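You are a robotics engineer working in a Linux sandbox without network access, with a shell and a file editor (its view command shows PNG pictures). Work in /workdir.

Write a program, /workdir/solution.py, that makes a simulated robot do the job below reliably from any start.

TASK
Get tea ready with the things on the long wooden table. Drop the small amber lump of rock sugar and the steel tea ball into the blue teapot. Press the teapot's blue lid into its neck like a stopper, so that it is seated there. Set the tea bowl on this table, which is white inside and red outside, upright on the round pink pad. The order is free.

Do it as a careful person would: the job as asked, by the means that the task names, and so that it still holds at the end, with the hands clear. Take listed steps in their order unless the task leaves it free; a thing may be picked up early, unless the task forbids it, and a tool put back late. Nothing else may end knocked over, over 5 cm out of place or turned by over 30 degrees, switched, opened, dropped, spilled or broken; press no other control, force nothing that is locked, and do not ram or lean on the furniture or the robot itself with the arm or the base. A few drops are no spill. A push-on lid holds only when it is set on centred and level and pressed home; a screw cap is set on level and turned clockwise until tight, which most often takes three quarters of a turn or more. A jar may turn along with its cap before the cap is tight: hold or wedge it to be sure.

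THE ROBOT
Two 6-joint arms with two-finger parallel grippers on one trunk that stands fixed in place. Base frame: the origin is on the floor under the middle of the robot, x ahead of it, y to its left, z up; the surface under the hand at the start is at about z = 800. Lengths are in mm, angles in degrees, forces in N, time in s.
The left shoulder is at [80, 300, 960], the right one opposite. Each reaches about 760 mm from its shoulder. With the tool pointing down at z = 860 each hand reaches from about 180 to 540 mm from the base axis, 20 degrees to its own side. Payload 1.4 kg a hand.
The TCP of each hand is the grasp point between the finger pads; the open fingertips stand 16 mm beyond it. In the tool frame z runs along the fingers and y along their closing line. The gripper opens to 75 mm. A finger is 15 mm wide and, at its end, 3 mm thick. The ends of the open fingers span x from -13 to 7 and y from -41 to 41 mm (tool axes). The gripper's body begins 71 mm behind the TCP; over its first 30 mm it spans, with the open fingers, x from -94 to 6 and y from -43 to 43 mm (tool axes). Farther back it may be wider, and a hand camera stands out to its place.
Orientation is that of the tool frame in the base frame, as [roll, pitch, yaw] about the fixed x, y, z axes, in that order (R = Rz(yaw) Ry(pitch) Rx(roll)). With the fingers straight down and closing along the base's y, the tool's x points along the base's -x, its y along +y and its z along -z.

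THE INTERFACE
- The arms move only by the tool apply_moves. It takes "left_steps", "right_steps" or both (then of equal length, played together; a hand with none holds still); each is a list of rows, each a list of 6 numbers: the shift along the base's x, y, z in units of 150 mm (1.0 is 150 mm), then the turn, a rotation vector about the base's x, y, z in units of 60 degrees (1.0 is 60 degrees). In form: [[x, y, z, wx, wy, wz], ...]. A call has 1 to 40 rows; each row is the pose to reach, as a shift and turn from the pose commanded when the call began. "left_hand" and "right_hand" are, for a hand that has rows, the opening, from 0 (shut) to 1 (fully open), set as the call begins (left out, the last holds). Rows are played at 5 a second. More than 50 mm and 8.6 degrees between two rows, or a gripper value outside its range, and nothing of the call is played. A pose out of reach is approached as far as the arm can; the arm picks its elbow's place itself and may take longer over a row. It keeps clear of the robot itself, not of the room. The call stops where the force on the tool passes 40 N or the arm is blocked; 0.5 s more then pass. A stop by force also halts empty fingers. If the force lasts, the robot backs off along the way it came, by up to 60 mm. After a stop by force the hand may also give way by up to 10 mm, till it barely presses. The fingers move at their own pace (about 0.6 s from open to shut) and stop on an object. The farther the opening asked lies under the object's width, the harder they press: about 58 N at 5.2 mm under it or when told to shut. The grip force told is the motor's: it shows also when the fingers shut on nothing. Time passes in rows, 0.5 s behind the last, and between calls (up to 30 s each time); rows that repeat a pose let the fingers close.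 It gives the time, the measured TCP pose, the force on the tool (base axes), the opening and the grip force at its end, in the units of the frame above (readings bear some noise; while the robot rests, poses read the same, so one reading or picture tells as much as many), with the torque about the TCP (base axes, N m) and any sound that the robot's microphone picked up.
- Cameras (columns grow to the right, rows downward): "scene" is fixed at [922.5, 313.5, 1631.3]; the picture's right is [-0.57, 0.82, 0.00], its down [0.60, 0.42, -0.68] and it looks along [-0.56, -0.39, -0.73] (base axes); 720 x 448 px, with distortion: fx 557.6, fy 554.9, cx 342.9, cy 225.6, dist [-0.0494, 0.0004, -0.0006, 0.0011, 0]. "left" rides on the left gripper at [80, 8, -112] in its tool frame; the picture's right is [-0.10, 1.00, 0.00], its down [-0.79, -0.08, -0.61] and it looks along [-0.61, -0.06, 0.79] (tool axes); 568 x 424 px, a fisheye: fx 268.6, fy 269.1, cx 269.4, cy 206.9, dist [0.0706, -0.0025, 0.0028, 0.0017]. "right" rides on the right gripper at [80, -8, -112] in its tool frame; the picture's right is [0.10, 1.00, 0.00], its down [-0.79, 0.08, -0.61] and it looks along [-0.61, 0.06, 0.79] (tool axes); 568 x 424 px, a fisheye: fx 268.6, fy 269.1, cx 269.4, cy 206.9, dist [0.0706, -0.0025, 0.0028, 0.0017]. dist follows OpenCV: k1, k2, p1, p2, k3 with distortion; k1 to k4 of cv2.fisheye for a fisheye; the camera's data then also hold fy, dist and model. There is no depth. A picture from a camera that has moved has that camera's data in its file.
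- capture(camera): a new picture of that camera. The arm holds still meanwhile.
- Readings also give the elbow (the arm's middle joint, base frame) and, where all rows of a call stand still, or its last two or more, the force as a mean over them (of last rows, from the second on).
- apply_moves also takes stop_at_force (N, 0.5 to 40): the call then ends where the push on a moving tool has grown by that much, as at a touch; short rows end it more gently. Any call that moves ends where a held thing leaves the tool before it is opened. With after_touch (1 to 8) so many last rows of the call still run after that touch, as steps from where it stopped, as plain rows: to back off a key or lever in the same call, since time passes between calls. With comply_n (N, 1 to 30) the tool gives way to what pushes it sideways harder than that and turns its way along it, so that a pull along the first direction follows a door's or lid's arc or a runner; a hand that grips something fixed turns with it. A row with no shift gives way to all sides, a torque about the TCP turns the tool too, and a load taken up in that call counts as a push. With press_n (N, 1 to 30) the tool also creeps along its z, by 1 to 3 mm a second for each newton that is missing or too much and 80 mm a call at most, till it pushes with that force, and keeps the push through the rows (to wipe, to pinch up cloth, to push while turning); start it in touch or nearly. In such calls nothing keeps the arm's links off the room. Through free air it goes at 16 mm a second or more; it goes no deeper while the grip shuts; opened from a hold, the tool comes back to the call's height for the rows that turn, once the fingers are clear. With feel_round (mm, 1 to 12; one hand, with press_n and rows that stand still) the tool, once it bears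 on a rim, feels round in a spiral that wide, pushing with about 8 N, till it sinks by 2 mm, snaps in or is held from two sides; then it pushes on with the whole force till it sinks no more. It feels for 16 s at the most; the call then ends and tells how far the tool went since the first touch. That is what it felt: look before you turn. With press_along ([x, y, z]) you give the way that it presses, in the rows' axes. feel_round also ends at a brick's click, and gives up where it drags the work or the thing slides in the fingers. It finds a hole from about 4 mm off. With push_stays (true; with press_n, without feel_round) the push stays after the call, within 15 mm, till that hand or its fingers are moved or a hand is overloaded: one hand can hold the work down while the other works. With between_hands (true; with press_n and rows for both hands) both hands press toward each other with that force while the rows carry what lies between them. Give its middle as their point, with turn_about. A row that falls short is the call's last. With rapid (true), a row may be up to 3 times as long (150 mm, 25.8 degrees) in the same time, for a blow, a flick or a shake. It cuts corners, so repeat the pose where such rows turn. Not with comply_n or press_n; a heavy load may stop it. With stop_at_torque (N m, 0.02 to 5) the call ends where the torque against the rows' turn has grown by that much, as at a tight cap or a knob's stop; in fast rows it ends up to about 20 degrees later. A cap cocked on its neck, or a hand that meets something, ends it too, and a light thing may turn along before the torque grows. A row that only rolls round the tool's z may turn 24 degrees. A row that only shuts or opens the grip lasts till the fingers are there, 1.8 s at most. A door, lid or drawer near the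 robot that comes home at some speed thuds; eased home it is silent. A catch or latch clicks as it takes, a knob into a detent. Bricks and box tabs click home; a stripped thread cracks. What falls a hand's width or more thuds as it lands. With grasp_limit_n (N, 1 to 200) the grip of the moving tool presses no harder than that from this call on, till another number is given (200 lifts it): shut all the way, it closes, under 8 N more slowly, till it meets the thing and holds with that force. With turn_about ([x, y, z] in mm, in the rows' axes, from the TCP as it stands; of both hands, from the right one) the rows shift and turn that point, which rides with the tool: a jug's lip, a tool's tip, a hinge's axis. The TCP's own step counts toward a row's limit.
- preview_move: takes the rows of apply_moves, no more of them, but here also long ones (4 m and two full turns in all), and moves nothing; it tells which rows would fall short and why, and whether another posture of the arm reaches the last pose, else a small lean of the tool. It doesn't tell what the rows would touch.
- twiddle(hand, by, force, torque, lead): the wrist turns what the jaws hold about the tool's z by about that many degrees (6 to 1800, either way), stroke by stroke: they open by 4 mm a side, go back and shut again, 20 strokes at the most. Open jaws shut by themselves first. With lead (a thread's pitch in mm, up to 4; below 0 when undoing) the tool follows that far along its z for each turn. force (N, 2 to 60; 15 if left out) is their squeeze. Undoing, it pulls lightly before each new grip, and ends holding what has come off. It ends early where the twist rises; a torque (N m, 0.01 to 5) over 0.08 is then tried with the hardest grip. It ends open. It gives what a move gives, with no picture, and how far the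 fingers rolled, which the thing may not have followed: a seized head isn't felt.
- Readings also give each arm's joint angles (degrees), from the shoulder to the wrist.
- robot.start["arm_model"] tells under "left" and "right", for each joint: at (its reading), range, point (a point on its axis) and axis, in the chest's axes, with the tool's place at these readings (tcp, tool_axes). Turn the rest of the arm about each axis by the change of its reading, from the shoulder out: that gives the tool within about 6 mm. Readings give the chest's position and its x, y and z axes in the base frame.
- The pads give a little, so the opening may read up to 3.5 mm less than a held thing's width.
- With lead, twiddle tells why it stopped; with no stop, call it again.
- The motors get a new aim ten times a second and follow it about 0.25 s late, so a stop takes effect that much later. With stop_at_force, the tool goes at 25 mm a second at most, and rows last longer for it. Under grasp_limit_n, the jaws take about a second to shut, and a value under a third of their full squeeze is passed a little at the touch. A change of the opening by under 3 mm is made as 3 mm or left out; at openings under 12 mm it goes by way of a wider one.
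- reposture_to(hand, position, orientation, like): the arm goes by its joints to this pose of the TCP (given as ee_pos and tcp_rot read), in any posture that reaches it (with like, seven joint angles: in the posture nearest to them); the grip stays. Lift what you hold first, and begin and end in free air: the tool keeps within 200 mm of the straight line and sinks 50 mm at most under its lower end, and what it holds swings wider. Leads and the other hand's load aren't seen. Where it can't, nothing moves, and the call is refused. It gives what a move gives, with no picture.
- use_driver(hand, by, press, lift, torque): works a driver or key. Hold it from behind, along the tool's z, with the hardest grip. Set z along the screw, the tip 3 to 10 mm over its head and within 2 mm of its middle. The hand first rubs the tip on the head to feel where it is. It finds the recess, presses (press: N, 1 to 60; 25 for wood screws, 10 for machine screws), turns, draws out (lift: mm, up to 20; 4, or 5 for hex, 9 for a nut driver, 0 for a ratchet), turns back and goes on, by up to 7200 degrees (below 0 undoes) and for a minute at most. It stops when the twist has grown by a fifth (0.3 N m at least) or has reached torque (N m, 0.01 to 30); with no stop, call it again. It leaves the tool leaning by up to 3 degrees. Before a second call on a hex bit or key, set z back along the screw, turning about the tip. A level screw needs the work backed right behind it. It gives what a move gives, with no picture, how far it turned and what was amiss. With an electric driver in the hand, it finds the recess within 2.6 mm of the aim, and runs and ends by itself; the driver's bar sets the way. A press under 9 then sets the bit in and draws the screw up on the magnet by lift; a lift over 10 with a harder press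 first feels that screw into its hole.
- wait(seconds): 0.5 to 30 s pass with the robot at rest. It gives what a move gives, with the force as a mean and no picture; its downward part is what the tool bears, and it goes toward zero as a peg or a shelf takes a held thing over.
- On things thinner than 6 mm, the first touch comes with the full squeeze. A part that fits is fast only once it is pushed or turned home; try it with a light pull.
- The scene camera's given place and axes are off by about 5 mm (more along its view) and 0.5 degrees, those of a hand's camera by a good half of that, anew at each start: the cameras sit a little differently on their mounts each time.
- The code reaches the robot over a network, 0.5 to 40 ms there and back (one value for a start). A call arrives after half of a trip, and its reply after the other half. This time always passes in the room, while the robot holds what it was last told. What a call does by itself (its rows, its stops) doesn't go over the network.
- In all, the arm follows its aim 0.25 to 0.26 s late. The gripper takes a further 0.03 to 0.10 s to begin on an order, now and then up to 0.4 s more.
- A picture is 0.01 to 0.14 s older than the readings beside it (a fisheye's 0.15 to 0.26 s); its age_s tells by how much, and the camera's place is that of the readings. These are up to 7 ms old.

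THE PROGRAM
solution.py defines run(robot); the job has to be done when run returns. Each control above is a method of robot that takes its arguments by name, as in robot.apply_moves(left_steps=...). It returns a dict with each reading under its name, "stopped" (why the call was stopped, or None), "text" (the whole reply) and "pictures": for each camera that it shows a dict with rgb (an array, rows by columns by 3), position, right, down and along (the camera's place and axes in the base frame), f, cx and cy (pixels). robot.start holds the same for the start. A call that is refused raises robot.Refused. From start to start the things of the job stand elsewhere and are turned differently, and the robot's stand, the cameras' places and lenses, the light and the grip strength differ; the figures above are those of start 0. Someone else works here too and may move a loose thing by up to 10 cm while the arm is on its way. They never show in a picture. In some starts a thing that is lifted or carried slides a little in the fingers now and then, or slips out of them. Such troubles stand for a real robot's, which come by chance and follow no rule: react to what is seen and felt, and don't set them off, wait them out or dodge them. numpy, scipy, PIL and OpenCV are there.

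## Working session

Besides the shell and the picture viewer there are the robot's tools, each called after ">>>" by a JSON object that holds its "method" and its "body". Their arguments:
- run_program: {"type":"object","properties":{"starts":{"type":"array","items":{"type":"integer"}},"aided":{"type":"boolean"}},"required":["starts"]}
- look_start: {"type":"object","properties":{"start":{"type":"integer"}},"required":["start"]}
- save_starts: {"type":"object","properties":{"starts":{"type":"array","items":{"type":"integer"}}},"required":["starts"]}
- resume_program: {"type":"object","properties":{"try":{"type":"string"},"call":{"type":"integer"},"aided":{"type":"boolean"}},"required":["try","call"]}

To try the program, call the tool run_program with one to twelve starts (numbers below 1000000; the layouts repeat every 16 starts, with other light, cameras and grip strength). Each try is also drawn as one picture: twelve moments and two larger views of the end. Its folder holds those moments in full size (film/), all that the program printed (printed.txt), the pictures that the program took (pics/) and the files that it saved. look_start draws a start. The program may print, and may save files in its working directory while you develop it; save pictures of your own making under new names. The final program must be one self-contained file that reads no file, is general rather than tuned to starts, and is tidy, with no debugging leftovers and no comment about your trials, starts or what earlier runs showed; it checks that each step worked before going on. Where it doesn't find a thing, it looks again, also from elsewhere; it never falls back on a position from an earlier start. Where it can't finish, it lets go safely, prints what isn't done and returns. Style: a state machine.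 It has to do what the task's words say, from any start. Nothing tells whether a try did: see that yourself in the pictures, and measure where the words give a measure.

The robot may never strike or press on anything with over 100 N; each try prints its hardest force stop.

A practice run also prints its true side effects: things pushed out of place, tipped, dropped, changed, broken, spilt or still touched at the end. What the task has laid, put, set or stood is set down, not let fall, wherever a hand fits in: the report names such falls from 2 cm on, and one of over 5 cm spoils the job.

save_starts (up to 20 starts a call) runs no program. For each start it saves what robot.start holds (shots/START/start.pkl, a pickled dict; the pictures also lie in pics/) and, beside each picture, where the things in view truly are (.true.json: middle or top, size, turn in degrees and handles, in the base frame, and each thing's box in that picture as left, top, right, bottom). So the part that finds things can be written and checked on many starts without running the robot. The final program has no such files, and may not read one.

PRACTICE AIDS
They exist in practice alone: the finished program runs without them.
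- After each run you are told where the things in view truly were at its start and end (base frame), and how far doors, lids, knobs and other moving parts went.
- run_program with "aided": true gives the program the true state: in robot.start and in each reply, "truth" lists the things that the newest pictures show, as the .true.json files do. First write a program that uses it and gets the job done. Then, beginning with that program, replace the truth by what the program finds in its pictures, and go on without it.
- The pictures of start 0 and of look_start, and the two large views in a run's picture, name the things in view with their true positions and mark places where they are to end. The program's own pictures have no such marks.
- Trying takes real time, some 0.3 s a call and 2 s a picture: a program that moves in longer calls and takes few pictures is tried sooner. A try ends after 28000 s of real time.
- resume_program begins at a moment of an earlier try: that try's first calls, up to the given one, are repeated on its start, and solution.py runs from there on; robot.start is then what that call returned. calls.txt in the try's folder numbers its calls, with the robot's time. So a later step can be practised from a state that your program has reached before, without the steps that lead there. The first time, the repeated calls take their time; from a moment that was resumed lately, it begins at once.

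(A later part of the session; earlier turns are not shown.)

```bash
cd /workdir && cat src/c_atlas.py src/d_things.py
```

```text
# ---------------------------------------------------------------------------------------------
# The hands' true poses, from the table's grain
# ---------------------------------------------------------------------------------------------

FINGER_OUTLINE = np.array([[-42.5, -0.2, -38.0], [-14.0, -0.2, 0.0], [1.0, -0.2, 15.5], [4.8, -0.2, 16.0],
                           [4.8, 3.0, 16.0], [6.0, 4.9, -5.0], [6.0, 18.7, -42.0]])


def fit_mount(views, mount, gap):
    """The camera's pose in the tool frame, from the outlines of the open fingers."""
    ends = FINGER_OUTLINE + [0, gap / 2, 0]
    line = np.vstack([np.linspace(a, b, int(length(b - a) / 2) + 1, endpoint=False)
                      for a, b in zip(ends, ends[1:])])
    usable = np.r_[False, np.ones(len(line) - 2, bool), False]

    def predict(x):
        outlines = [views[0].project(points, mount.moved(x)) for points in (line[::-1], line * [1, -1, 1])]
        return [(view.contrast("finger"), np.ones_like(view.clear), uv, outward(uv), usable)
                for view in views for uv in outlines]

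    x, share, _ = fit_edges(predict, [2.0] * 3 + [0.2] * 3, (14, 8, 4, 3), weakest=0.2)
    return mount.moved(x) if share > 0.3 else mount


class Linkage:
    """How an arm's true joints differ from the read ones: by offsets and by sag under weight."""

    SPREAD = np.array([1.0, 1.0, 1.0, 2.5, 2.5, 2.5, 0.06, 0.1, 0.4, 0.4, 1.0, 1.0, 2.0])

    def __init__(self, chain, mount):
        self.chain, self.mount = chain, mount
        self.errors = np.zeros(len(self.SPREAD))
        self.anchor = None

    def bend(self, q):
        return self.errors[:6] + np.r_[0, self.errors[6:10] * self.chain.weight_torques(q)[1:5], 0]

    def modelled(self, q):
        return self.chain.forward(q + self.bend(q)).shifted(self.errors[10:])

    def slopes(self, q):
        """How the camera's pose changes with the errors."""
        tool, points, axes = self.chain.skeleton(q + self.bend(q))
        joints = np.vstack([np.radians(np.cross(axes, tool.place(self.mount.p) - points)).T, axes.T])
        return np.hstack([joints, (joints * self.chain.weight_torques(q))[:, 1:5], np.eye(6)[:, :3]])

    def rest(self, q):
        """What the last picture showed beyond the model; it fades with the distance from there."""
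        if self.anchor is None:
            return np.zeros(6)
        return self.anchor[1] * np.exp(-np.sum((q - self.anchor[0]) ** 2) / 40.0 ** 2)

    def true_pose(self, q):
        return self.modelled(q).moved(self.rest(q))

    def rough_joints(self, poses):
        """About the joint readings for each of a stack of poses."""
        q = self.chain.inverse(poses)
        return q - self.bend(q[np.argmax(self.chain.slack(q))])

    def joints(self, pose):
        """The joint readings at which the tool truly has this pose."""
        q = self.chain.inverse(pose)
        for _ in range(2):
            q = self.chain.inverse(pose.moved(-self.rest(q)).shifted(-self.errors[10:])) - self.bend(q)
        return q


def table_slopes(eye, points):
    """How the places that a camera sees on the table change with its pose."""
    ray = points - eye
    motions = np.concatenate([np.broadcast_to(np.eye(3), (len(ray), 3, 3)),
                              np.radians(np.cross(np.eye(3), ray[:, None]))], 1)
    return np.swapaxes(motions[..., :2] - motions[..., 2:] * (ray[:, :2] / ray[:, 2:])[:, None], 1, 2)


class Grain:
    """The wood grain in a view, laid out on the table's plane."""

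    CORNER, CELL, SHAPE = np.array([190.0, -720.0]), 1.5, (512, 960)

    def __init__(self, view):
        self.view, self.pose = view, view.pose
        points = self.points(np.moveaxis(np.indices(np.array(self.SHAPE) // 4), 0, -1) * 4 + 1.5)
        uv = view.project(points)
        blur = view.pixel_size(points) * length(points - view.pose.p) / max(view.pose.p[2] - TABLE, 1)
        red, blue, light = view.logs()
        usable = (sample(view.clear, uv) > 0.99) & (blur < 6)
        woody = usable & (np.abs(sample(red, uv) - 0.24) < 0.16) & (np.abs(sample(blue, uv) + 0.2) < 0.25)
        usual = [np.median(sample(m, uv[woody])) if woody.any() else 9 for m in (red, blue, light)]
        wood = np.uint8((np.abs(red - usual[0]) < 0.17) & (np.abs(blue - usual[1]) < 0.25)
                        & (np.abs(light - usual[2] + 0.1) < 0.8))
        wood = cv2.erode(cv2.morphologyEx(wood, cv2.MORPH_CLOSE, np.ones((3, 3))), np.ones((7, 7)))
        uv = cv2.resize(np.float32(uv), self.SHAPE[::-1])
        mask = np.float32(cv2.remap(wood * view.clear, uv, None, cv2.INTER_NEAREST)
                          * cv2.resize(np.float32(usable), self.SHAPE[::-1]) > 0.99)

        def smooth(image, cells):
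            return (cv2.GaussianBlur(image * mask, (0, 0), cells)
                    / (cv2.GaussianBlur(mask, (0, 0), cells) + 1e-4))

        shade = cv2.remap(light, uv, None, cv2.INTER_LINEAR)
        detail = smooth(shade, 0.7) - smooth(shade, 6)
        self.texture = np.float16(mask * detail / np.sqrt(smooth(detail ** 2, 8) + 1e-4))
        self.mask = mask > 0

    def points(self, cells):
        return np.concatenate([self.CORNER + cells * self.CELL, np.full_like(cells[..., :1], TABLE)], -1)

    def now(self, points):
        """Where these points of the layout lie by the view's present pose."""
        pose = self.view.pose
        ray = (points - self.pose.p) @ self.pose.R @ pose.R.T
        return pose.p + ray * (TABLE - pose.p[2]) / np.minimum(ray[:, 2:], -1)

    def compare(self, other, shrink, half, reach):
        """Places on the table, and how well the grain there fits the other's for each small shift."""
        mine, theirs, both = (cv2.resize(np.float32(a), None, fx=1 / shrink, fy=1 / shrink,
                                         interpolation=cv2.INTER_AREA)
                              for a in (self.texture, other.texture, self.mask & other.mask))
        shared = cv2.blur(both, (2 * half + 1,) * 2)
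        edge = half + reach
        cells = [(i, j) for i in range(edge, mine.shape[0] - edge, half)
                 for j in range(edge, mine.shape[1] - edge, half) if shared[i, j] > 0.65]
        fits = [cv2.matchTemplate(theirs[i - edge:i + edge + 1, j - edge:j + edge + 1],
                                  mine[i - half:i + half + 1, j - half:j + half + 1], cv2.TM_CCORR_NORMED)
                for i, j in cells]
        return (self.points((np.reshape(cells, (-1, 2)) + 0.5) * shrink - 0.5),
                np.reshape(fits, (-1, 2 * reach + 1, 2 * reach + 1)))

    def matches(self, other):
        """Pairs of places that show the same grain, and the uncertainty of each along x and y."""
        reach, found = 4, []
        for point, fit in zip(*self.compare(other, 1, 13, reach)):
            i, j = np.unravel_index(fit.argmax(), fit.shape)
            if fit[i, j] > 0.5 and 0 < min(i, j) and max(i, j) < 2 * reach:
                before, after = fit[[i - 1, i], [j, j - 1]], fit[[i + 1, i], [j, j + 1]]
                sharpness = 2 * fit[i, j] - before - after + 1e-4
                shift = (np.array([i, j]) - reach + 0.5 * (after - before) / sharpness) * self.CELL
                doubt = self.CELL * np.sqrt((1.02 - fit[i, j]) / sharpness / 8) + 0.4
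                found.append(np.r_[point, point[:2] + shift, TABLE, doubt])
        return np.split(np.reshape(found, (-1, 8)), (3, 6), 1)


class Atlas:
    """A running estimate of all the cameras' poses and of both arms' errors."""

    SCENE_SPREAD = np.array([4.0] * 3 + [0.4] * 3)
    MODEL_SPREAD = np.array([1.3] * 3 + [0.3] * 3)

    def __init__(self, scene, linkages):
        self.scene, self.linkages = scene, linkages
        self.grains = [Grain(scene)]
        self.first = len(Linkage.SPREAD) * len(linkages)
        self.information = np.diag(np.r_[np.tile(Linkage.SPREAD, len(linkages)), self.SCENE_SPREAD] ** -2)
        self.random = np.random.default_rng(0)

    def columns(self, index):
        return self.first + 6 * index + np.arange(6)

    def shift(self, step):
        for linkage, part in zip(self.linkages, np.split(step[:self.first], len(self.linkages))):
            linkage.errors = linkage.errors + part
        for grain, part in zip(self.grains, step[self.first:].reshape(-1, 6)):
            grain.view.pose = grain.view.pose.moved(part)

    def equations(self, linkage, q, pairs, scale):
        """Normal equations for the newest view, and how many of its matches agree with them."""
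        view, own = self.grains[-1].view, self.columns(len(self.grains) - 1)
        size = len(Linkage.SPREAD)
        miss = (linkage.modelled(q) @ linkage.mount).step_to(view.pose)
        terms = [(np.r_[own, self.linkages.index(linkage) * size + np.arange(size)],
                  np.hstack([np.eye(6), -linkage.slopes(q)]), miss, self.MODEL_SPREAD ** -2)]
        agreeing = 0
        for index, mine, theirs, doubt in pairs:
            other = self.grains[index]
            a, b = self.grains[-1].now(mine), other.now(theirs)
            miss = (a - b)[:, :2]
            off = length(miss / doubt)
            slopes = np.concatenate([table_slopes(view.pose.p, b), -table_slopes(other.view.pose.p, b)], -1)
            weight = 0.3 / doubt ** 2 / (1 + (off[:, None] / scale) ** 2)
            terms.append((np.r_[own, self.columns(index)], slopes.reshape(-1, 12), miss.ravel(), weight.ravel()))
            agreeing += np.sum(off < 1.5)
        matrix, pull = np.zeros_like(self.information), np.zeros(len(self.information))
        for columns, slopes, miss, weight in terms:
            matrix[np.ix_(columns, columns)] += (slopes.T * weight) @ slopes
            pull[columns] -= (slopes.T * weight) @ miss
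        return matrix, pull, agreeing

    def neighbours(self):
        """The scene's grain and the earlier ones that share most of the newest."""
        newest = self.grains[-1].mask[::8, ::8]
        shared = [np.sum(newest & grain.mask[::8, ::8]) for grain in self.grains[1:-1]]
        return [0] + [i + 1 for i in np.argsort(shared)[::-1][:3] if shared[i] > 20]

    def rough_step(self, covariance):
        """The change of the newest view's pose, within its uncertainty, at which its grain fits best."""
        grain, reach, cell = self.grains[-1], 15, 2 * Grain.CELL
        places, fits = (np.concatenate(part) for part in zip(
            *(grain.compare(self.grains[i], 2, 10, reach) for i in self.neighbours())))
        if len(places) < 4:
            return np.zeros(6)
        sheet = np.float32(np.pad(np.maximum(fits, 0) ** 2, ((0, 0), (1, 1), (1, 1)))).reshape(-1, 2 * reach + 3)
        slopes, prior = table_slopes(grain.pose.p, places) / cell, np.linalg.inv(covariance)
        mean, spread = np.zeros(6), 1.5 * covariance
        for count in (4000, 1500, 1000, 600, 600, 600):
            steps = self.random.multivariate_normal(mean, spread, count)
            cells = np.clip(np.einsum("kij,nj->nki", slopes, steps), -reach - 1, reach + 1) + reach + 1
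            cells[..., 0] += np.arange(len(places)) * (2 * reach + 3)
            score = sample(sheet, cells[..., ::-1]).sum(1) - 0.08 * np.sum(steps @ prior * steps, 1)
            best = steps[np.argsort(score)[-25:]]
            mean, spread = best[-8:].mean(0), 1.2 * np.cov(best.T) + 1e-4 * np.eye(6)
        return mean

    def settle(self, linkage, q, pairs, drift):
        """Solve with these matches; drift sums up how far the estimate has moved."""
        for scale in (4, 2, 1, 1):
            matrix, pull, agreeing = self.equations(linkage, q, pairs, scale)
            step = np.linalg.solve(self.information + matrix, pull - self.information @ drift)
            self.shift(step)
            drift += step
        return matrix, agreeing

    def add(self, view, linkage, q):
        """Give a hand camera's view its true pose.  Returns how many matches bear it out."""
        view.pose = linkage.modelled(q) @ linkage.mount
        self.information = np.pad(self.information, (0, 6))
        self.grains.append(Grain(view))
        matrix = self.equations(linkage, q, [], 1)[0]
        covariance = np.linalg.inv(self.information + matrix)[-6:, -6:]
        drift = np.zeros(len(self.information))
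        for _ in range(3):
            step = self.rough_step(covariance)
            view.pose = view.pose.moved(step)
            self.grains[-1] = Grain(view)
            if length(step[:3]) + 4 * length(step[3:]) < 6:
                break
        pairs = [(i, *self.grains[-1].matches(self.grains[i])) for i in self.neighbours()]
        matrix, agreeing = self.settle(linkage, q, pairs, drift)
        if agreeing < max(8, 0.4 * sum(len(pair[1]) for pair in pairs)):
            matrix, agreeing = self.settle(linkage, q, [], drift)
        self.information += matrix
        self.grains[-1] = Grain(view)
        linkage.anchor = (q, linkage.modelled(q).step_to(view.pose @ linkage.mount.inverse()))
        return agreeing


# ---------------------------------------------------------------------------------------------
# The things and their outlines
# ---------------------------------------------------------------------------------------------

@dataclass(frozen=True)
class Outline:
    """The edge of an ellipsoid on a thing's axis, with a colour inside it.  A flat one is a circle.

    A circle painted on a cone shows only where the cone, whose normal rises by slope, faces the eye.
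    """
    colour: str
    radii: tuple
    height: float
    slope: float = 90.0

    def points(self, pose, eye, count, grow=0.0):
        centre = pose.place([0, 0, self.height])[..., None, :]
        local = (eye - centre) @ pose.R / self.radii
        toward, far = unit(local), np.maximum(length(local), 1.01)[..., None]
        second = unit(np.cross(toward, [1, 0, 0]))
        ring = circle(count)[:, :1] * np.cross(second, toward) + circle(count)[:, 1:2] * second
        size = np.sqrt(1 - far ** -2) * (1 + grow / self.radii[0])
        return centre + ((toward / far + size * ring) * self.radii) @ pose.R.T

    def shown(self, pose, eye, points):
        slope = np.radians(self.slope)
        normals = (circle(points.shape[-2]) * np.cos(slope) + UP * np.sin(slope)) @ pose.R.T
        return (self.slope == 90) | (np.sum(normals * unit(eye - points), -1) > 0.2)


@dataclass(eq=False)
class Thing:
    """A thing of the job.  Its profile lists (radius, height); its pose is that of its foot."""
    name: str
    outlines: tuple
    profile: tuple
    least_score: float
    width: float = 0.0
    pose: Pose = None

    def hull(self, pose=None):
        return (pose or self.pose).place(np.vstack([circle(16) * r + UP * z for r, z in self.profile]))

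    def tubes(self):
        """Upright tubes that enclose it: x, y, inner and outer radius, top."""
        x, y, z = self.pose.p
        return [(x, y, -1, radius, z + height) for radius, height in self.profile[1:]]

    def search(self, views, centre, reach):
        """The place within reach of centre where the first outline shows best, and each view's score.

        views lists (view, clear pixels); later ones count more, as the thing may have been moved.
        """
        outline = self.outlines[0]
        margin = min(0.15 * outline.radii[0] + 4.5, 15)
        step = 0.7 * margin
        grid = box(*(np.arange(-int(r / step), int(r / step) + 1) * step for r in reach), [0])
        places = Pose(standing_at(centre).p + grid, np.eye(3))
        found, seen = np.zeros((2, len(views), len(grid)))
        for i, (view, clear) in enumerate(views):
            inner, outer = (view.project(outline.points(places, view.pose.p, 12, grow)) for grow in (-margin, margin))
            free = (sample(clear, inner) > 0.99) & (sample(clear, outer) > 0.99)
            image = view.likeness(outline.colour)
            weight = 1.4 ** (i + 1 - len(views)) * ramp(margin / view.pixel_size(places.p), 1.2, 3.5)
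            fall = np.clip(sample(image, inner) - sample(image, outer), -0.3, 1)
            found[i], seen[i] = weight * np.mean(free * fall, -1), weight * np.mean(free, -1)
        score = found.sum(0) / (seen.sum(0) + 0.2)
        best = score.argmax()
        return places.p[best], score[best], found[:, best] / (seen[:, best] + 0.05)

    def fit(self, views, pose, spread, slack):
        """The pose near this one that fits the views, the share of the outlines seen there, and their length."""
        def predict(x):
            parts = []
            for (view, clear), outline in itertools.product(views, self.outlines):
                points = outline.points(pose.moved(x), view.pose.p, 60)
                uv = view.project(points)
                parts.append((view.contrast(outline.colour), clear, uv, outward(uv),
                              outline.shown(pose.moved(x), view.pose.p, points)))
            return parts

        reach = max(slack / min(view.pixel_size(pose.p) for view, _ in views), 3)
        x, share, count = fit_edges(predict, np.maximum(spread, 1e-3), np.round(np.geomspace(reach, 2, 5)))
        return pose.moved(x), share, count / 60

    def is_near(self, place):
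        return self.pose is not None and length((place - self.pose.p)[:2]) < 12

    def refine(self, views, place):
        """Its pose, standing near this place."""
        if self.is_near(place):
            return self.fit(views, standing_at(self.pose.p), [3, 3, 1, 0, 0, 0], 7)[0]
        return self.fit(views, standing_at(place), [6, 6, 1, 0, 0, 0], 10)[0]


class Lump(Thing):
    """A longish thing; the x axis of its pose runs along it."""

    def refine(self, views, place):
        fits = [self.fit(views, Pose(place, about(2, yaw)), [6, 6, 1, 0, 0, 30], 6) for yaw in (0, 45, 90, 135)]
        return max(fits, key=lambda fit: fit[1])[0]


class Teapot(Thing):
    """The teapot; the x axis of its pose runs through spout and handle."""

    MOUTH, RIM = 34.0, 116.0

    def tubes(self):
        wings = self.pose.place(box((-108, -92, -76, 76, 92, 108), [0], [self.RIM]))
        return ([(x, y, self.MOUTH, radius + 4, top) for x, y, _, radius, top in super().tubes()]
                + [(x, y, -1, 17, top) for x, y, top in wings])

    def refine(self, views, place):
        pose = super().refine(views, place)
        if self.is_near(pose.p):
            return Pose(pose.p, self.pose.R)
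        turns = Pose(pose.p, about(2, np.arange(0, 180, 4)))
        probes = turns.place(box((-110, -100, -90, -80, 80, 90, 100, 110), [0], (50, 65, 80, 95)))
        blue = 0
        for view, clear in views:
            beside = view.without([self.hull(pose)], clear) * view.likeness("blue")
            blue = blue + sample(beside, view.project(probes)).sum(-1)
        return Pose(pose.p, turns.R[np.argmax(blue)])


def tea_things():
    """The things, the large ones first."""
    return (Thing("pad", (Outline("pink", (160, 160, 3), 13),), ((167, 0), (167, 15)), 0.35),
            Teapot("teapot", (Outline("blue", (65, 65, 62), 56), Outline("blue", (47.8, 47.8, 0.1), 100, slope=30),
                              Outline("unblue", (34.6, 34.6, 0.1), 115.7)),
                   ((48, 0), (67, 35), (67, 78), (54, 100), (40, 117)), 0.28),
            Thing("tea bowl", (Outline("white", (57, 57, 0.5), 52),), ((28, 0), (47, 25), (58, 53)), 0.45, 4),
            Thing("lid", (Outline("blue", (41, 41, 3.5), 12.5),),
                  ((34, 0), (42, 9), (42, 17), (20, 25), (11, 54)), 0.45, 20),
            Lump("sugar", (Outline("amber", (13.5, 9.2, 7.8), 8),), ((14, 0), (14, 16)), 0.3, 19),
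            Thing("tea ball", (Outline("steel", (22, 22, 12.5), 20.5),),
                  ((12, 0), (23, 20), (20, 36), (10, 64)), 0.32, 42))
```

```bash
cd /workdir && cat src/e_arm.py src/f_world.py
```

```text
# ---------------------------------------------------------------------------------------------
# Moving an arm
# ---------------------------------------------------------------------------------------------

class Arm:
    """One arm, steered by its true pose and with the play of its joints taken up."""

    PLAY = np.array([0.24, 0.64, 0.3, 0.18, 0.22, 0.27])
    SOFT = 0.45
    ROW_UNITS = np.array([150.0] * 3 + [60.0] * 3)

    def __init__(self, robot, side):
        self.robot, self.side = robot, side
        self.mirror = np.array([1.0, 1.0 if side == "left" else -1.0, 1.0])
        self.chain = Chain(robot.start, side)
        self.lag = np.zeros(6)
        self.load, self.held = None, None
        self.read(robot.start)
        camera = View(robot.start["pictures"][side]).given
        self.linkage = Linkage(self.chain, self.chain.forward(self.q).inverse() @ camera)

    def read(self, reply):
        self.reply = reply
        R = Rotation.from_euler("xyz", reply[f"{self.side}_tcp_rot"], degrees=True).as_matrix()
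        self.q = self.chain.inverse(Pose(np.array(reply[f"{self.side}_ee_pos"]), R))
        self.gap = reply[f"{self.side}_finger_gap"]

    @property
    def pose(self):
        return self.linkage.true_pose(self.q)

    def bodies(self):
        """Convex bodies round the arm's links and its hand."""
        joints = self.chain.skeleton(self.q)[1][:5]
        joints[0, 2] -= 50
        block = box(*[(-45, 45)] * 3)
        links = [filled(np.vstack([a + block, b + block])) for a, b in zip(joints, joints[1:])]
        return links + [self.pose.place(part) for part in hand_parts(self.gap)]

    def play(self, path, gap=None, **options):
        """One call: a row for each of these joint angles.  Returns why it ended early, or None."""
        aims, lag = [], self.lag
        for last, q in zip([self.q, *path], path):
            lag = lag + (self.PLAY * np.sign(q - last) - lag) * (1 - np.exp(-np.abs(q - last) / self.SOFT))
            aims.append(q + lag)
        origin = self.chain.forward(self.q + self.lag)
        options[f"{self.side}_steps"] = [(origin.step_to(self.chain.forward(aim)) / self.ROW_UNITS).tolist()
                                         for aim in aims]
        if gap is not None:
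            options[f"{self.side}_hand"] = float(np.clip(gap / FULL_GAP, 0, 1))
        self.read(self.robot.apply_moves(**options))
        stopped = self.reply["stopped"] or ("out of reach" if "out of reach" in self.reply["text"] else None)
        self.lag = np.zeros(6) if stopped else np.clip(aims[-1] - self.q, -2, 2)
        return stopped

    def follow(self, path, stride, gap=None):
        """Move through these joint angles, easing in and out, by at most stride in a row."""
        poses = [self.chain.forward(q) for q in path]
        steps = np.array([a.step_to(b) for a, b in zip(poses, poses[1:])])
        way = np.r_[0, np.cumsum(np.maximum(length(steps[:, :3]), 6 * length(steps[:, 3:])) + 1e-6)]
        t = np.r_[np.linspace(0, 1, int(1.5 * way[-1] / stride) + 2)[1:], 1]
        rows = np.stack([np.interp(way[-1] * t * t * (3 - 2 * t), way, joint) for joint in np.transpose(path)], -1)
        for part in np.array_split(rows, len(rows) // 40 + 1):
            stopped = self.play(part, gap)
            if stopped:
                raise Setback(f"the {self.side} arm stopped: {stopped}")

    def line_to(self, goal):
        """Joint angles along the straight line to a pose."""
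        begin = self.pose
        step = begin.step_to(goal)
        shares = np.linspace(0, 1, int(length(step) / 15) + 2)[1:]
        return np.array([self.q] + [self.linkage.joints(begin.moved(step * share)) for share in shares])

    def glide(self, goal, stride=14.0, gap=None):
        self.follow(self.line_to(goal), stride, gap)

    def settle(self, goal, within=1.5):
        """Glide to a pose, and correct until the arm is there."""
        for _ in range(5):
            miss = self.pose.step_to(goal)
            if length(miss[:3]) < within and length(miss[3:]) < within:
                break
            self.glide(goal)

    def grip(self, gap, **options):
        self.play([self.q] * 4, gap, **options)


# ---------------------------------------------------------------------------------------------
# What is known of the table
# ---------------------------------------------------------------------------------------------

class World:
    """The arms, the cameras and the things."""

    MIDDLE, EXTENT = (570.0, 0.0), (325.0, 580.0)

    def __init__(self, robot):
        self.robot = robot
        self.arms = [Arm(robot, side) for side in SIDES]
        self.things = tea_things()
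        self.pad, self.pot, self.bowl, self.lid, self.sugar, self.ball = self.things
        self.atlas = None

    def capture(self, camera):
        return View(self.robot.capture(camera=camera)["pictures"][camera])

    def register(self, view, arm, q, gap):
        """Mask the gripper and its load in a hand camera's view, and find the view's true pose."""
        view.pose = arm.linkage.mount
        view.past_hand = view.without(hand_parts(gap)[:4])
        view.clear = view.without([arm.load.hull(arm.held)] if arm.load else [], view.past_hand, border=6)
        self.atlas.add(view, arm.linkage, q)
        return view

    def look(self, arm):
        return self.register(self.capture(arm.side), arm, arm.q, arm.gap)

    def overview(self):
        view = self.capture("scene")
        view.pose = self.atlas.scene.pose if self.atlas else view.given
        view.clear = view.without([body for arm in self.arms for body in arm.bodies()])
        return view

    def calibrate(self, scene, shots):
        """Set up the atlas from an overview and from (view, arm, joint angles) with open fingers."""
        for arm in self.arms:
            views = [view for view, owner, _ in shots if owner is arm]
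            arm.linkage.mount = fit_mount(views, arm.linkage.mount, FULL_GAP)
        self.atlas = Atlas(scene, [arm.linkage for arm in self.arms])
        return [self.register(view, arm, q, FULL_GAP) for view, arm, q in shots]

    def standing(self, but=()):
        return [thing for thing in self.things if thing.pose is not None and thing not in but]

    def masked(self, views, *but):
        """Each view with the pixels that neither the robot nor other things take up."""
        hulls = [thing.hull() for thing in self.standing((self.pad, *but))]
        return [(view, view.without(hulls)) for view in views]

    def locate(self, thing, views, reach=None):
        """Find a thing, within reach of where it was or anywhere on the table.  True if it was found."""
        views = self.masked(views, thing, self.lid if thing is self.pot else None)
        place, score, each = thing.search(views, *((thing.pose.p, (reach, reach)) if reach else (self.MIDDLE, self.EXTENT)))
        if score < thing.least_score:
            return False
        thing.pose = thing.refine([view for view, own in zip(views, each) if own > 0.6 * score], place)
        return True

    def measure_load(self, arm, view, spread):
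        """Find how the load lies in the hand.  True if it shows there."""
        pose, share, extent = arm.load.fit([(view, view.past_hand)], arm.pose @ arm.held, spread, 8)
        if share < 0.4 or extent < 0.25:
            return False
        arm.held = arm.pose.inverse() @ pose
        return True

    def clearance(self, arm, poses, gap, but=(), held=None):
        """How far the hand, and its load, stay from table, robot and things at each of these poses."""
        parts = hand_parts(gap)
        points = poses.place(np.vstack(parts + ([held] if held is not None else [])))
        room = np.hypot(np.maximum(points[..., 0] - 150, 0), np.maximum(points[..., 2] - 910, 0)).min(-1)
        room = np.minimum(room, points[:, 2 * len(parts[0]):, 2].min(-1) - TABLE)
        for x, y, inner, outer, top in (tube for thing in self.standing(but) for tube in thing.tubes()):
            radial = np.hypot(points[..., 0] - x, points[..., 1] - y)
            aside = np.maximum(np.maximum(radial - outer, inner - radial), 0)
            room = np.minimum(room, np.hypot(aside, np.maximum(points[..., 2] - top, 0)).min(-1))
        return room
```

```bash
cd /workdir && cat src/g_plan.py src/h_machine.py dev/tail.py dev/build.sh dev/base.py
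```

```text
# ---------------------------------------------------------------------------------------------
# Choosing poses and routes
# ---------------------------------------------------------------------------------------------

LEANS = (-16.0, -8.0, 0.0, 8.0, 16.0, 22.0, 28.0, 33.0, 38.0, 42.0, 45.0, 48.0)
BOWL_WALL = 28.0


def holding(point, at, lean, roll=0.0):
    """The tool's pose that has this point at the place 'at' of the tool frame."""
    R = facing(0.0, lean, roll)
    return Pose(np.array(point, float) - R @ np.array(at, float), R)


def grasps(world, thing):
    """Poses of the tool in a thing's frame for taking it, each with its cost."""
    if thing is world.bowl:
        return [(holding((-56, 0, 52), (-4, 0, -7), BOWL_WALL, roll), 0.0) for roll in (-90, 90)]
    if thing is world.lid:
        return [(holding((0, 0, 44), (-2.5, 0, 3), lean), (lean / 25) ** 2) for lean in LEANS]
    if thing is world.ball:
        return [(holding((0, 0, 21), (-2, 0, 2), lean), (lean / 30) ** 2) for lean in LEANS]
    return [(holding((0, 0, 8), (2, 0, 11), lean), (lean / 25) ** 2) for lean in LEANS]


def best_turn(world, arm, foot, grasp, gap, but=(), held=None, rise=35.0, prefer=None):
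    """Turn a grasp about the upright through foot for the best reach and clearance.

    The arm must also reach the pose drawn back for a look and raised by rise.  Returns (cost, pose).
    """
    poses = Pose(foot, about(2, np.arange(-180.0, 180.0, 5.0))) @ grasp
    q = arm.linkage.rough_joints(poses)
    slack = np.min([arm.chain.slack(q)] + [arm.chain.slack(arm.linkage.rough_joints(other))
                                           for other in (poses.backed(80), poses.shifted(rise * UP))], 0)
    fit = np.flatnonzero(slack > 2.5)
    if not len(fit):
        return np.inf, None
    poses, slack, q = poses[fit], slack[fit], q[fit]
    room = np.minimum(world.clearance(arm, poses, gap, but, held),
                      world.clearance(arm, poses.backed(40), gap, but) + 5)
    cost = ((6 / slack) ** 2 + (8 / np.maximum(room, 0.1)) ** 2 + (q[:, 4] / 40) ** 2 + (q[:, 5] / 110) ** 2
            + (prefer(poses) if prefer else 0))
    cost[room < 3.5] = np.inf
    return cost.min(), poses[cost.argmin()]


def plan_drop(world, arm, thing, held):
    """The pose from which a held thing drops into the teapot by the shortest way.  Returns (cost, pose)."""
    centre = held.place([0, 0, thing.outlines[0].height])
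    options = []
    for lean, height in itertools.product(np.arange(0.0, 81.0, 10.0), (-6, 6, 18, 30)):
        grasp = holding((0, 0, Teapot.RIM + height), centre, lean)
        cost, pose = best_turn(world, arm, world.pot.pose.p, grasp, thing.width + 2, (thing,), thing.hull(held))
        options.append((cost + (lean / 40) ** 2 + ((height + 6) / 14) ** 2, pose))
    return min(options, key=lambda option: option[0])


def lid_seat(world):
    return world.pot.pose.p + UP * (Teapot.RIM - 9)


def plan_seat(world, arm, held):
    """The pose at which the held lid sits in the teapot's neck.  Returns (cost, pose)."""
    return best_turn(world, arm, lid_seat(world), held.inverse(), 46, (world.lid,))


def plan_set_down(world, arm, held):
    """The pose at which the held bowl stands as near the pad's middle as can be.  Returns (cost, pose)."""
    middle = world.pad.pose.p + UP * world.pad.profile[-1][1]
    inward = unit((arm.chain.root - middle) * [1, 1, 0])
    options = []
    for short in range(0, 106, 15):
        cost, pose = best_turn(world, arm, middle + short * inward, held.inverse(), 36, (world.bowl, world.pad))
        options.append((cost + (short / 25) ** 2, pose))
    return min(options, key=lambda option: option[0])


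def plan_pick(world, thing, arms):
    """The arm and the pose for taking a thing so that it can also be brought to its place."""
    def across(poses):
        off = angle_between(poses.R[..., 1], thing.pose.R[:, 1]) % 180
        off = np.minimum(off, 180 - off)
        return np.minimum((off / 10) ** 2, 3 + ((90 - off) / 8) ** 2)

    options = []
    for arm in arms:
        drop = None
        for grasp, cost in grasps(world, thing):
            pick, pose = best_turn(world, arm, thing.pose.p, grasp, opening(thing), (thing,),
                                   prefer=across if thing is world.sugar else None)
            if pose is None:
                continue
            if thing is world.bowl:
                place = plan_set_down(world, arm, grasp.inverse())[0]
            elif thing is world.lid:
                place = plan_seat(world, arm, grasp.inverse())[0]
            else:
                place = drop = drop or plan_drop(world, arm, thing, grasp.inverse())[0]
            options.append((cost + pick + place, arm, pose))
    cost, arm, pose = min(options, key=lambda option: option[0], default=(np.inf, None, None))
    if cost == np.inf:
        raise Setback(f"no hand can take the {thing.name} and bring it to its place")
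    return arm, pose


def opening(thing):
    return min(thing.width + 28, FULL_GAP)


def route(world, arm, goal):
    """Joint angles that lead to a pose, with the arm raised at the shoulder as far as things demand."""
    end = arm.linkage.joints(goal)
    load = arm.load.hull(arm.held) if arm.load else None
    raised = np.array([0, -1, 0, 0, 0, 0])
    best = (-np.inf, None)
    for first, last in sorted(itertools.product((0, 4, 9, 15, 24), repeat=2), key=sum):
        corners = [arm.q, arm.q + first * raised, end + last * raised, end]
        path = np.vstack([np.linspace(a, b, int(np.abs(b - a).max() / 2) + 1, endpoint=False)
                          for a, b in zip(corners, corners[1:])] + [end])
        poses = [arm.linkage.true_pose(q) for q in path]
        poses = Pose(np.array([pose.p for pose in poses]), np.array([pose.R for pose in poses]))
        room = world.clearance(arm, poses, max(arm.gap, 1), (arm.load,), load)
        needed = np.minimum(25, np.minimum(room[0] + 0.2 * length(poses.p - poses.p[0]),
                                           room[-1] + 0.2 * length(poses.p - poses.p[-1])) - 2)
        best = max(best, ((room - needed).min(), path), key=lambda option: option[0])
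        if best[0] >= 0:
            break
    if best[0] < -12:
        raise Setback(f"no free way for the {arm.side} hand")
    return best[1]


# ---------------------------------------------------------------------------------------------
# The state machine
# ---------------------------------------------------------------------------------------------

class TeaMaker:
    """Each state is a method that does one step, checks it, and returns the next state."""

    REST = ((300, 480, 1010), 35, 10)
    LOOKOUTS = (((350, 180, 1010), -20, 4), ((480, 200, 1020), -15, 18))
    MOST_SETBACKS = 12

    def __init__(self, robot):
        self.robot = robot
        self.world = World(robot)
        self.todo = [self.world.ball, self.world.sugar, self.world.lid, self.world.bowl]
        self.arm = None
        self.setbacks = 0

    def run(self):
        state = self.survey
        while state:
            try:
                state = state()
            except Setback as setback:
                print(f"Setback: {setback}")
                self.setbacks += 1
                state = self.recover if self.setbacks < self.MOST_SETBACKS else None
        for thing in self.todo:
            print(f"Not done: the {thing.name} is not in its place.")

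    # Helpers

    def travel(self, arm, goal, gap=None):
        arm.follow(route(self.world, arm, goal), 28 if arm.load else 40, gap)

    def travel_to(self, arm, station):
        point, azimuth, lean = station
        self.travel(arm, Pose(arm.mirror * point, facing(azimuth * arm.mirror[1], lean)))

    def find_again(self, arm, thing):
        """Look for a thing near its last place, by the hand's camera, else by the scene's."""
        world = self.world
        view = world.look(arm)
        if not (world.locate(thing, [view], 130) or world.locate(thing, [view, world.overview()], 130)):
            raise Setback(f"the {thing.name} is not where it was")
        return view

    def check_grip(self, arm):
        if arm.gap < max(arm.load.width - 6, 1):
            raise Setback(f"the {arm.load.name} is not in the hand")

    def let_go(self, arm, gap):
        arm.grip(gap)
        arm.load = None

    # States

    def survey(self):
        """Look over the table with both hands and the scene camera, and find everything."""
        world, shots = self.world, []
        for arm in world.arms:
            first = (View(self.robot.start["pictures"][arm.side]), arm, arm.q)
            arm.glide(arm.pose.shifted(70 * UP), 25, FULL_GAP)
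            for station in self.LOOKOUTS:
                self.travel_to(arm, station)
                shots.append((world.capture(arm.side), arm, arm.q))
            shots.append(first)
            self.travel_to(arm, self.REST)
        scene = world.overview()
        views = world.calibrate(scene, shots)
        for thing in world.things:
            world.locate(thing, views[0:2] + views[3:5] + [scene])
        return self.choose

    def choose(self):
        for arm in self.world.arms:
            if arm is self.arm:
                self.travel_to(arm, self.REST)
        self.arm = None
        return self.fetch if self.todo else None

    def fetch(self):
        """Go to the next thing, looking at it again and again on the way, and take it."""
        world, thing = self.world, self.todo[0]
        if thing.pose is None:
            raise Setback(f"the {thing.name} is not in sight")
        arm, goal = plan_pick(world, thing, world.arms)
        self.arm = arm
        self.travel(arm, goal.backed(80), opening(thing))
        for back in (40, 0, 0):
            before = thing.pose
            self.find_again(arm, thing)
            shift = thing.pose.p - before.p
            if length(shift) > 15 or (back and angle_between(thing.pose.R[:, 0], before.R[:, 0]) % 160 > 20):
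                arm.glide(goal.backed(80))
                return self.choose
            goal = goal.shifted(shift)
            arm.settle(goal.backed(back), 4 if back else 1.5)
        arm.load, arm.held = thing, arm.pose.inverse() @ thing.pose
        arm.grip(0)
        self.check_grip(arm)
        thing.pose = None
        arm.glide(arm.pose.shifted(35 * UP))
        self.check_grip(arm)
        return {world.lid: self.seat, world.bowl: self.set_down}.get(thing, self.drop)

    def drop(self):
        """Bring the load into the teapot's mouth and let it go."""
        world, arm = self.world, self.arm
        thing = arm.load
        goal = plan_drop(world, arm, thing, arm.held)[1]
        self.travel(arm, goal.backed(70).shifted(15 * UP))
        before = world.pot.pose
        self.find_again(arm, world.pot)
        if length(world.pot.pose.p - before.p) > 15:
            return self.drop
        goal = goal.shifted(world.pot.pose.p - before.p)
        arm.glide(goal.shifted(25 * UP))
        arm.settle(goal, 2.5)
        self.find_again(arm, world.pot)
        self.check_grip(arm)
        self.let_go(arm, thing.width + 10)
        arm.glide(goal.shifted(25 * UP))
        arm.glide(goal.backed(70).shifted(15 * UP), gap=FULL_GAP)
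        world.look(arm)
        self.todo.remove(thing)
        return self.choose

    def seat(self):
        """Set the lid into the teapot's neck and press it home."""
        world, arm = self.world, self.arm
        goal = plan_seat(world, arm, arm.held)[1]
        self.travel(arm, goal.backed(60).shifted(15 * UP))
        for above in (28, 14, 14):
            before = world.pot.pose
            view = self.find_again(arm, world.pot)
            if length(world.pot.pose.p - before.p) > 15:
                return self.seat
            world.measure_load(arm, view, [2, 2, 2, 4, 4, 0])
            lid = arm.pose @ arm.held
            level = turn(np.degrees(np.cross(lid.R[:, 2], UP)))
            goal = Pose(lid_seat(world), level @ lid.R) @ arm.held.inverse()
            arm.settle(goal.shifted(above * UP), 1.0)
        arm.play(arm.line_to(goal.shifted(-2 * UP))[1:], stop_at_force=20)
        arm.play([arm.q] * 15, press_n=28, press_along=[0, 0, -1])
        world.look(arm)
        self.let_go(arm, 46)
        world.lid.pose = Pose(lid_seat(world), np.eye(3))
        arm.glide(arm.pose.backed(70))
        world.look(arm)
        self.todo.remove(world.lid)
        return self.choose

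    def set_down(self):
        """Stand the bowl on the pad."""
        world, arm = self.world, self.arm
        world.measure_load(arm, world.look(arm), [3, 3, 3, 6, 6, 0])
        goal = plan_set_down(world, arm, arm.held)[1]
        self.travel(arm, goal.shifted(35 * UP))
        before = world.pad.pose
        view = self.find_again(arm, world.pad)
        if length(world.pad.pose.p - before.p) > 25:
            return self.set_down
        world.measure_load(arm, view, [3, 3, 3, 6, 6, 0])
        arm.glide(goal.shifted(-2 * UP), 7)
        world.bowl.pose = arm.pose @ arm.held
        self.let_go(arm, 34)
        arm.glide(arm.pose.backed(70))
        world.look(arm)
        self.todo.remove(world.bowl)
        return self.choose

    def recover(self):
        return None


def run(robot):
    TeaMaker(robot).run()

# ---- dev only ----
import pickle as _pk, traceback as _tb
np.set_printoptions(suppress=True,linewidth=200,precision=1)
class Rec:
    def __init__(s,robot):
        s.r=robot; s.log=[('start',{},robot.start)]; s.start=robot.start; s.Refused=robot.Refused
    def __getattr__(s,n):
        f=getattr(s.r,n)
        def g(**k):
            o=f(**k); s.log.append((n,k,o))
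            if o.get('stopped') or 'sound' in o.get('text','') or 'out of reach' in o.get('text',''): print('  #%d'%(len(s.log)-1),'!!',o.get('stopped'),[l[:200] for l in o['text'].split('\n') if not l.startswith(('left_','right_','time','chest'))])
            return o
        return g
_R=[None]
def _n(): return '#%d'%(len(_R[0].log)-1)
def _wrap(cls,name,post=None,pre=None):
    f=getattr(cls,name)
    def g(self,*a,**k):
        c=pre(self,*a,**k) if pre else None
        r=f(self,*a,**k)
        if post: post(self,r,c,*a,**k)
        return r
    g.__name__=name; setattr(cls,name,g)
for _s in ('survey','choose','fetch','drop','seat','set_down','recover','inspect','search','finish','give_up','press','relay','upright','reseat'):
    if hasattr(TeaMaker,_s): _wrap(TeaMaker,_s,pre=lambda self,*a,_s=_s,**k: print(_n(),'STATE',_s,[t.name for t in self.todo[:1]]))
_last={}
_wrap(Thing,'search',post=lambda self,r,c,*a,**k: _last.update(score=r[1]))
_wrap(Thing,'fit',post=lambda self,r,c,*a,**k: _last.update(fit=r[1:]))
_wrap(World,'locate',pre=lambda self,t,*a,**k: t.pose,post=lambda self,r,c,t,*a,**k: print('  ',_n(),'locate',t.name,r,'%.2f'%_last['score'],t.pose.p if r else '',(t.pose.p-c.p) if r and c is not None else '','fit %.2f %.2f'%_last.get('fit',(0,0))))
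_wrap(World,'measure_load',pre=lambda self,arm,*a,**k: arm.held,post=lambda self,r,c,arm,*a,**k: print('  ',_n(),'load',r,c.step_to(arm.held),'held',arm.held.p,'tilt %.1f'%angle_between((arm.pose@arm.held).R[:,2],UP),'fit %.2f %.2f'%_last['fit']))
_wrap(Atlas,'add',pre=lambda self,v,l,q: l.true_pose(q)@l.mount,post=lambda self,r,c,v,l,q: print('  ',_n(),'look',r,c.step_to(v.pose)))
_wrap(Arm,'grip',post=lambda self,r,c,g,**k: print('  ',_n(),'grip',self.side,g,'->',self.gap,self.reply[self.side+'_finger_force'],self.pose.p,'lean %.0f'%angle_between(self.pose.R[:,2],-UP)))
_wrap(Arm,'settle',post=lambda self,r,c,g,*a,**k: print('  ',_n(),'settled',self.pose.step_to(g)))
def run(robot):
    _R[0]=Rec(robot)
    try: TeaMaker(_R[0]).run()
    finally:
        if not getattr(robot,'replay',0): _pk.dump(_R[0].log,open('log.pkl','wb'))
#!/bin/bash
cd /workdir; if [ "$1" = final ]; then cat src/[a-z]_*.py > solution.py; else cat src/[a-z]_*.py dev/tail.py > solution.py; fi; python3 -m py_compile solution.py && wc -l solution.py
import sys,pickle,json,glob,time; sys.path.insert(0,'/workdir/dev')
for _f in sorted(glob.glob('/workdir/src/[a-z]_*.py')): exec(compile(open(_f).read(),_f,'exec'))
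from mont import montage
from lib import start,truth
np.set_printoptions(suppress=True,linewidth=200,precision=2)
def rd(o,s): return Pose(np.array(o[s+'_ee_pos']),Rotation.from_euler('xyz',o[s+'_tcp_rot'],degrees=True).as_matrix())
def bgr(v,g=0.7): return (255*(v.rgb/255)**g).astype(np.uint8)[...,::-1].copy()
```

```bash
cd /workdir && ls runs/013_start3 runs/013_start3/pics | head -80; cut -c1-170 runs/013_start3/printed.txt | head -90; cat dev/mont.py; du -sh runs; df -h . | tail -1
```

```text
runs/013_start3:
calls.txt
film
film.png
pics
printed.txt
solution.py

runs/013_start3/pics:
000_left.json
000_left.png
000_right.json
000_right.png
000_scene.json
000_scene.png
003_left.json
003_left.png
006_left.json
006_left.png
011_right.json
011_right.png
013_right.json
013_right.png
016_scene.json
016_scene.png
019_left.json
019_left.png
021_left.json
021_left.png
023_left.json
023_left.png
029_left.json
029_left.png
031_left.json
031_left.png
034_left.json
034_left.png
036_left.json
036_left.png
039_left.json
039_left.png
041_left.json
041_left.png
044_left.json
044_left.png
046_left.json
046_left.png
049_left.json
049_left.png
051_left.json
051_left.png
054_left.json
054_left.png
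056_left.json
056_left.png
059_left.json
059_left.png
061_left.json
061_left.png
064_left.json
064_left.png
066_left.json
066_left.png
069_left.json
069_left.png
071_left.json
071_left.png
074_left.json
074_left.png
076_left.json
076_left.png
079_left.json
079_left.png
082_left.json
082_left.png
087_left.json
087_left.png
092_left.json
092_left.png
095_left.json
#0 STATE survey ['tea ball']
   #13 look 308 [ 0.8 -0.7  0.5  1.   0.8 -1. ]
   #13 look 249 [-2.1  0.1  2.2  0.1  0.1 -0.4]
   #13 look 166 [-1.2  1.2  0.6 -0.5 -0.2 -0.1]
   #13 look 286 [-1.6 -0.4 -0.9 -1.1 -0.4 -0.5]
   #13 look 257 [-0.9  2.6 -0.4  0.2  0.1  0.3]
   #13 look 251 [ 0.4  0.3  0.8  0.1 -0.1 -0. ]
   #13 locate pad True 0.81 [684.8 -15.1 798.8]  fit 0.56 2.97
   #13 locate teapot True 0.52 [443.6  41.6 800.1]  fit 0.57 9.88
   #13 locate tea bowl True 0.89 [287.4  89.7 800.1]  fit 0.92 3.00
   #13 locate lid True 0.87 [ 449.4 -220.5  801.2]  fit 0.77 4.27
   #13 locate sugar True 0.82 [584.7 213.4 799.8]  fit 0.71 3.00
   #13 locate tea ball True 0.53 [474.5 295.4 799.5]  fit 0.59 3.67
#13 STATE choose ['tea ball']
#13 STATE fetch ['tea ball']
   #15 look 414 [0.2 1.4 0.2 0.  0.2 0.2]
   #15 locate tea ball True 0.58 [475.7 294.6 799.1] [ 1.2 -0.8 -0.4] fit 0.72 1.00
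   #16 settled [ 1.   0.7  0.5 -0.1 -0.4 -0. ]
   #17 look 415 [-0.1  0.4  1.2 -0.  -0.2 -0. ]
   #17 locate tea ball True 0.59 [476.2 294.5 799.4] [ 0.5 -0.1  0.3] fit 0.40 1.00
   #18 settled [ 0.8 -0.6 -0.7 -0.1  0.1 -0.1]
   #19 look 351 [ 0.2 -0.8 -0.9 -0.   0.2 -0.1]
   #19 locate tea ball True 0.54 [476.  295.1 798.5] [-0.2  0.6 -0.8] fit 0.35 1.00
   #19 settled [ 0.7  1.  -0.3 -0.1 -0.1 -0. ]
   #20 grip left 0 -> 38.4 49.7 [473.  294.4 821.3] lean 8
#21 STATE drop ['tea ball']
   #23 look 451 [ 1.4  1.9 -1.3  0.8 -0.1 -0.1]
   #23 locate teapot True 0.59 [398.9 100.7 800. ] [-44.7  59.1  -0.1] fit 0.10 1.40
#23 STATE drop ['tea ball']
   #25 look 816 [-1.3 -0.9 -0.7  0.1 -0.  -0.3]
   #25 locate teapot True 0.57 [443.5  43.5 800.2] [ 44.6 -57.2   0.2] fit 0.48 1.32
#25 STATE drop ['tea ball']
   #27 look 943 [ 1.   1.6 -0.5  0.3 -0.   0.3]
   #27 locate teapot True 0.57 [401.3 103.5 800.1] [-42.2  60.   -0.1] fit 0.08 1.43
#27 STATE drop ['tea ball']
   #29 look 1120 [-0.9 -0.8 -0.1  0.2  0.1 -0.3]
   #29 locate teapot True 0.64 [443.3  43.8 800.1] [ 42.  -59.7  -0. ] fit 0.47 1.30
#29 STATE drop ['tea ball']
   #31 look 1298 [ 1.1  1.1 -0.4  0.2 -0.1  0.3]
   #31 locate teapot True 0.58 [401.  103.5 800. ] [-42.3  59.7  -0.1] fit 0.08 1.40
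#31 STATE drop ['tea ball']
   #33 look 1384 [-1.3 -0.6 -0.2 -0.  -0.1 -0.4]
   #33 locate teapot True 0.65 [443.4  44.  800.1] [ 42.4 -59.4   0.1] fit 0.48 1.35
#33 STATE drop ['tea ball']
   #35 look 1496 [ 1.1  1.2 -0.3  0.2  0.   0.3]
   #35 locate teapot True 0.58 [402.8 105.6 800. ] [-40.6  61.5  -0.1] fit 0.05 1.43
#35 STATE drop ['tea ball']
   #37 look 1501 [-0.9 -0.9  0.3  0.1 -0.  -0.4]
   #37 locate teapot True 0.61 [443.3  44.3 800.1] [ 40.6 -61.2   0.2] fit 0.57 1.35
#37 STATE drop ['tea ball']
   #39 look 1483 [ 0.8  1.3 -0.4  0.1 -0.   0.3]
   #39 locate teapot True 0.57 [403.  106.  799.8] [-40.3  61.7  -0.3] fit 0.07 1.40
#39 STATE drop ['tea ball']
   #41 look 1533 [-1.1 -0.9  0.1 -0.  -0.  -0.3]
   #41 locate teapot True 0.61 [443.2  44.6 800.2] [ 40.2 -61.4   0.4] fit 0.54 1.37
#41 STATE drop ['tea ball']
   #43 look 1506 [ 1.   1.2 -0.3  0.2 -0.1  0.3]
   #43 locate teapot True 0.57 [402.4 106.9 799.9] [-40.9  62.3  -0.4] fit 0.10 1.40
#43 STATE drop ['tea ball']
   #45 look 1528 [-0.9 -0.8 -0.1 -0.  -0.  -0.3]
   #45 locate teapot True 0.62 [443.2  45.2 800.7] [ 40.9 -61.7   0.9] fit 0.51 1.33
#45 STATE drop ['tea ball']
   #47 look 1539 [ 0.8  0.5 -0.5  0.2  0.   0.3]
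   #47 locate teapot True 0.55 [401.2 105.  799.8] [-42.   59.8  -0.9] fit 0.07 1.40
#47 STATE drop ['tea ball']
   #49 look 1604 [-1.  -0.4  0.3 -0.  -0.  -0.4]
   #49 locate teapot True 0.64 [443.2  45.1 800.6] [ 42.  -60.    0.8] fit 0.51 1.35
#49 STATE drop ['tea ball']
   #51 look 1474 [ 0.8  0.5 -0.7  0.1 -0.1  0.4]
   #51 locate teapot True 0.56 [401.3 104.4 800. ] [-41.8  59.3  -0.6] fit 0.07 1.40
#51 STATE drop ['tea ball']
   #53 look 1617 [-0.9 -0.6  0.4 -0.   0.  -0.4]
   #53 locate teapot True 0.63 [443.1  45.3 800.8] [ 41.8 -59.1   0.8] fit 0.47 1.33
#53 STATE drop ['tea ball']
   #55 look 1524 [ 0.2 -0.3 -0.6  0.2 -0.   0.3]
   #55 locate teapot True 0.55 [402.7 105.6 799.9] [-40.4  60.3  -0.8] fit 0.10 1.43
#55 STATE drop ['tea ball']
   #57 look 1608 [-0.4 -0.4  0.2  0.1  0.1 -0.4]
   #57 locate teapot True 0.62 [443.4  45.2 800.4] [ 40.7 -60.4   0.4] fit 0.51 1.33
#57 STATE drop ['tea ball']
   #59 look 1483 [-0.   1.1  0.   0.1 -0.2  0.4]
   #59 locate teapot True 0.56 [401.2 104.6 800.1] [-42.2  59.4  -0.2] fit 0.06 1.43
#59 STATE drop ['tea ball']
   #61 look 1605 [ 0.1 -1.2  0.1 -0.1  0.  -0.3]
   #61 locate teapot True 0.65 [440.1  44.4 800.1] [ 38.9 -60.2  -0. ] fit 0.22 1.42
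#61 STATE drop ['tea ball']
   #63 look 1268 [ 0.5  0.9 -0.7  0.1 -0.   0.4]
   #63 locate teapot True 0.54 [443.4  45.1 800.2] [3.2 0.7 0.1] fit 0.55 2.23
   #65 settled [ 0.8 -0.7  0.1 -0.3 -0.1  0.2]
   #66 look 578 [-0.5 -0.7  0.7  0.  -0.1 -0.2]
import sys,cv2,glob,numpy as np
def montage(ims,out,cols=3,w=480,labels=None):
    L=[]
    for i,im in enumerate(ims):
        if isinstance(im,str): lab=im.split('/')[-1][:-4]; im=cv2.imread(im)
        else: lab=''
        if labels: lab=str(labels[i])
        h=int(w*ims_h(ims)); o=np.zeros((h,w,3),np.uint8); s=min(w/im.shape[1],h/im.shape[0])
        r=cv2.resize(im,None,fx=s,fy=s,interpolation=cv2.INTER_AREA if s<1 else cv2.INTER_CUBIC)[:h,:w]; o[:r.shape[0],:r.shape[1]]=r
        cv2.putText(o,lab,(2,12),0,0.45,(0,255,0)); L.append(o)
    while len(L)%cols: L.append(np.zeros_like(L[0]))
    cv2.imwrite(out,np.vstack([np.hstack(L[i:i+cols]) for i in range(0,len(L),cols)]))
def ims_h(ims):
    im=cv2.imread(ims[0]) if isinstance(ims[0],str) else ims[0]
    return im.shape[0]/im.shape[1]
if __name__=='__main__':
    montage(sys.argv[3:],'/workdir/pics/m.png',int(sys.argv[1]),int(sys.argv[2]))
723M	runs
/dev/vda        252G  2.4G   79G   3% /
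```

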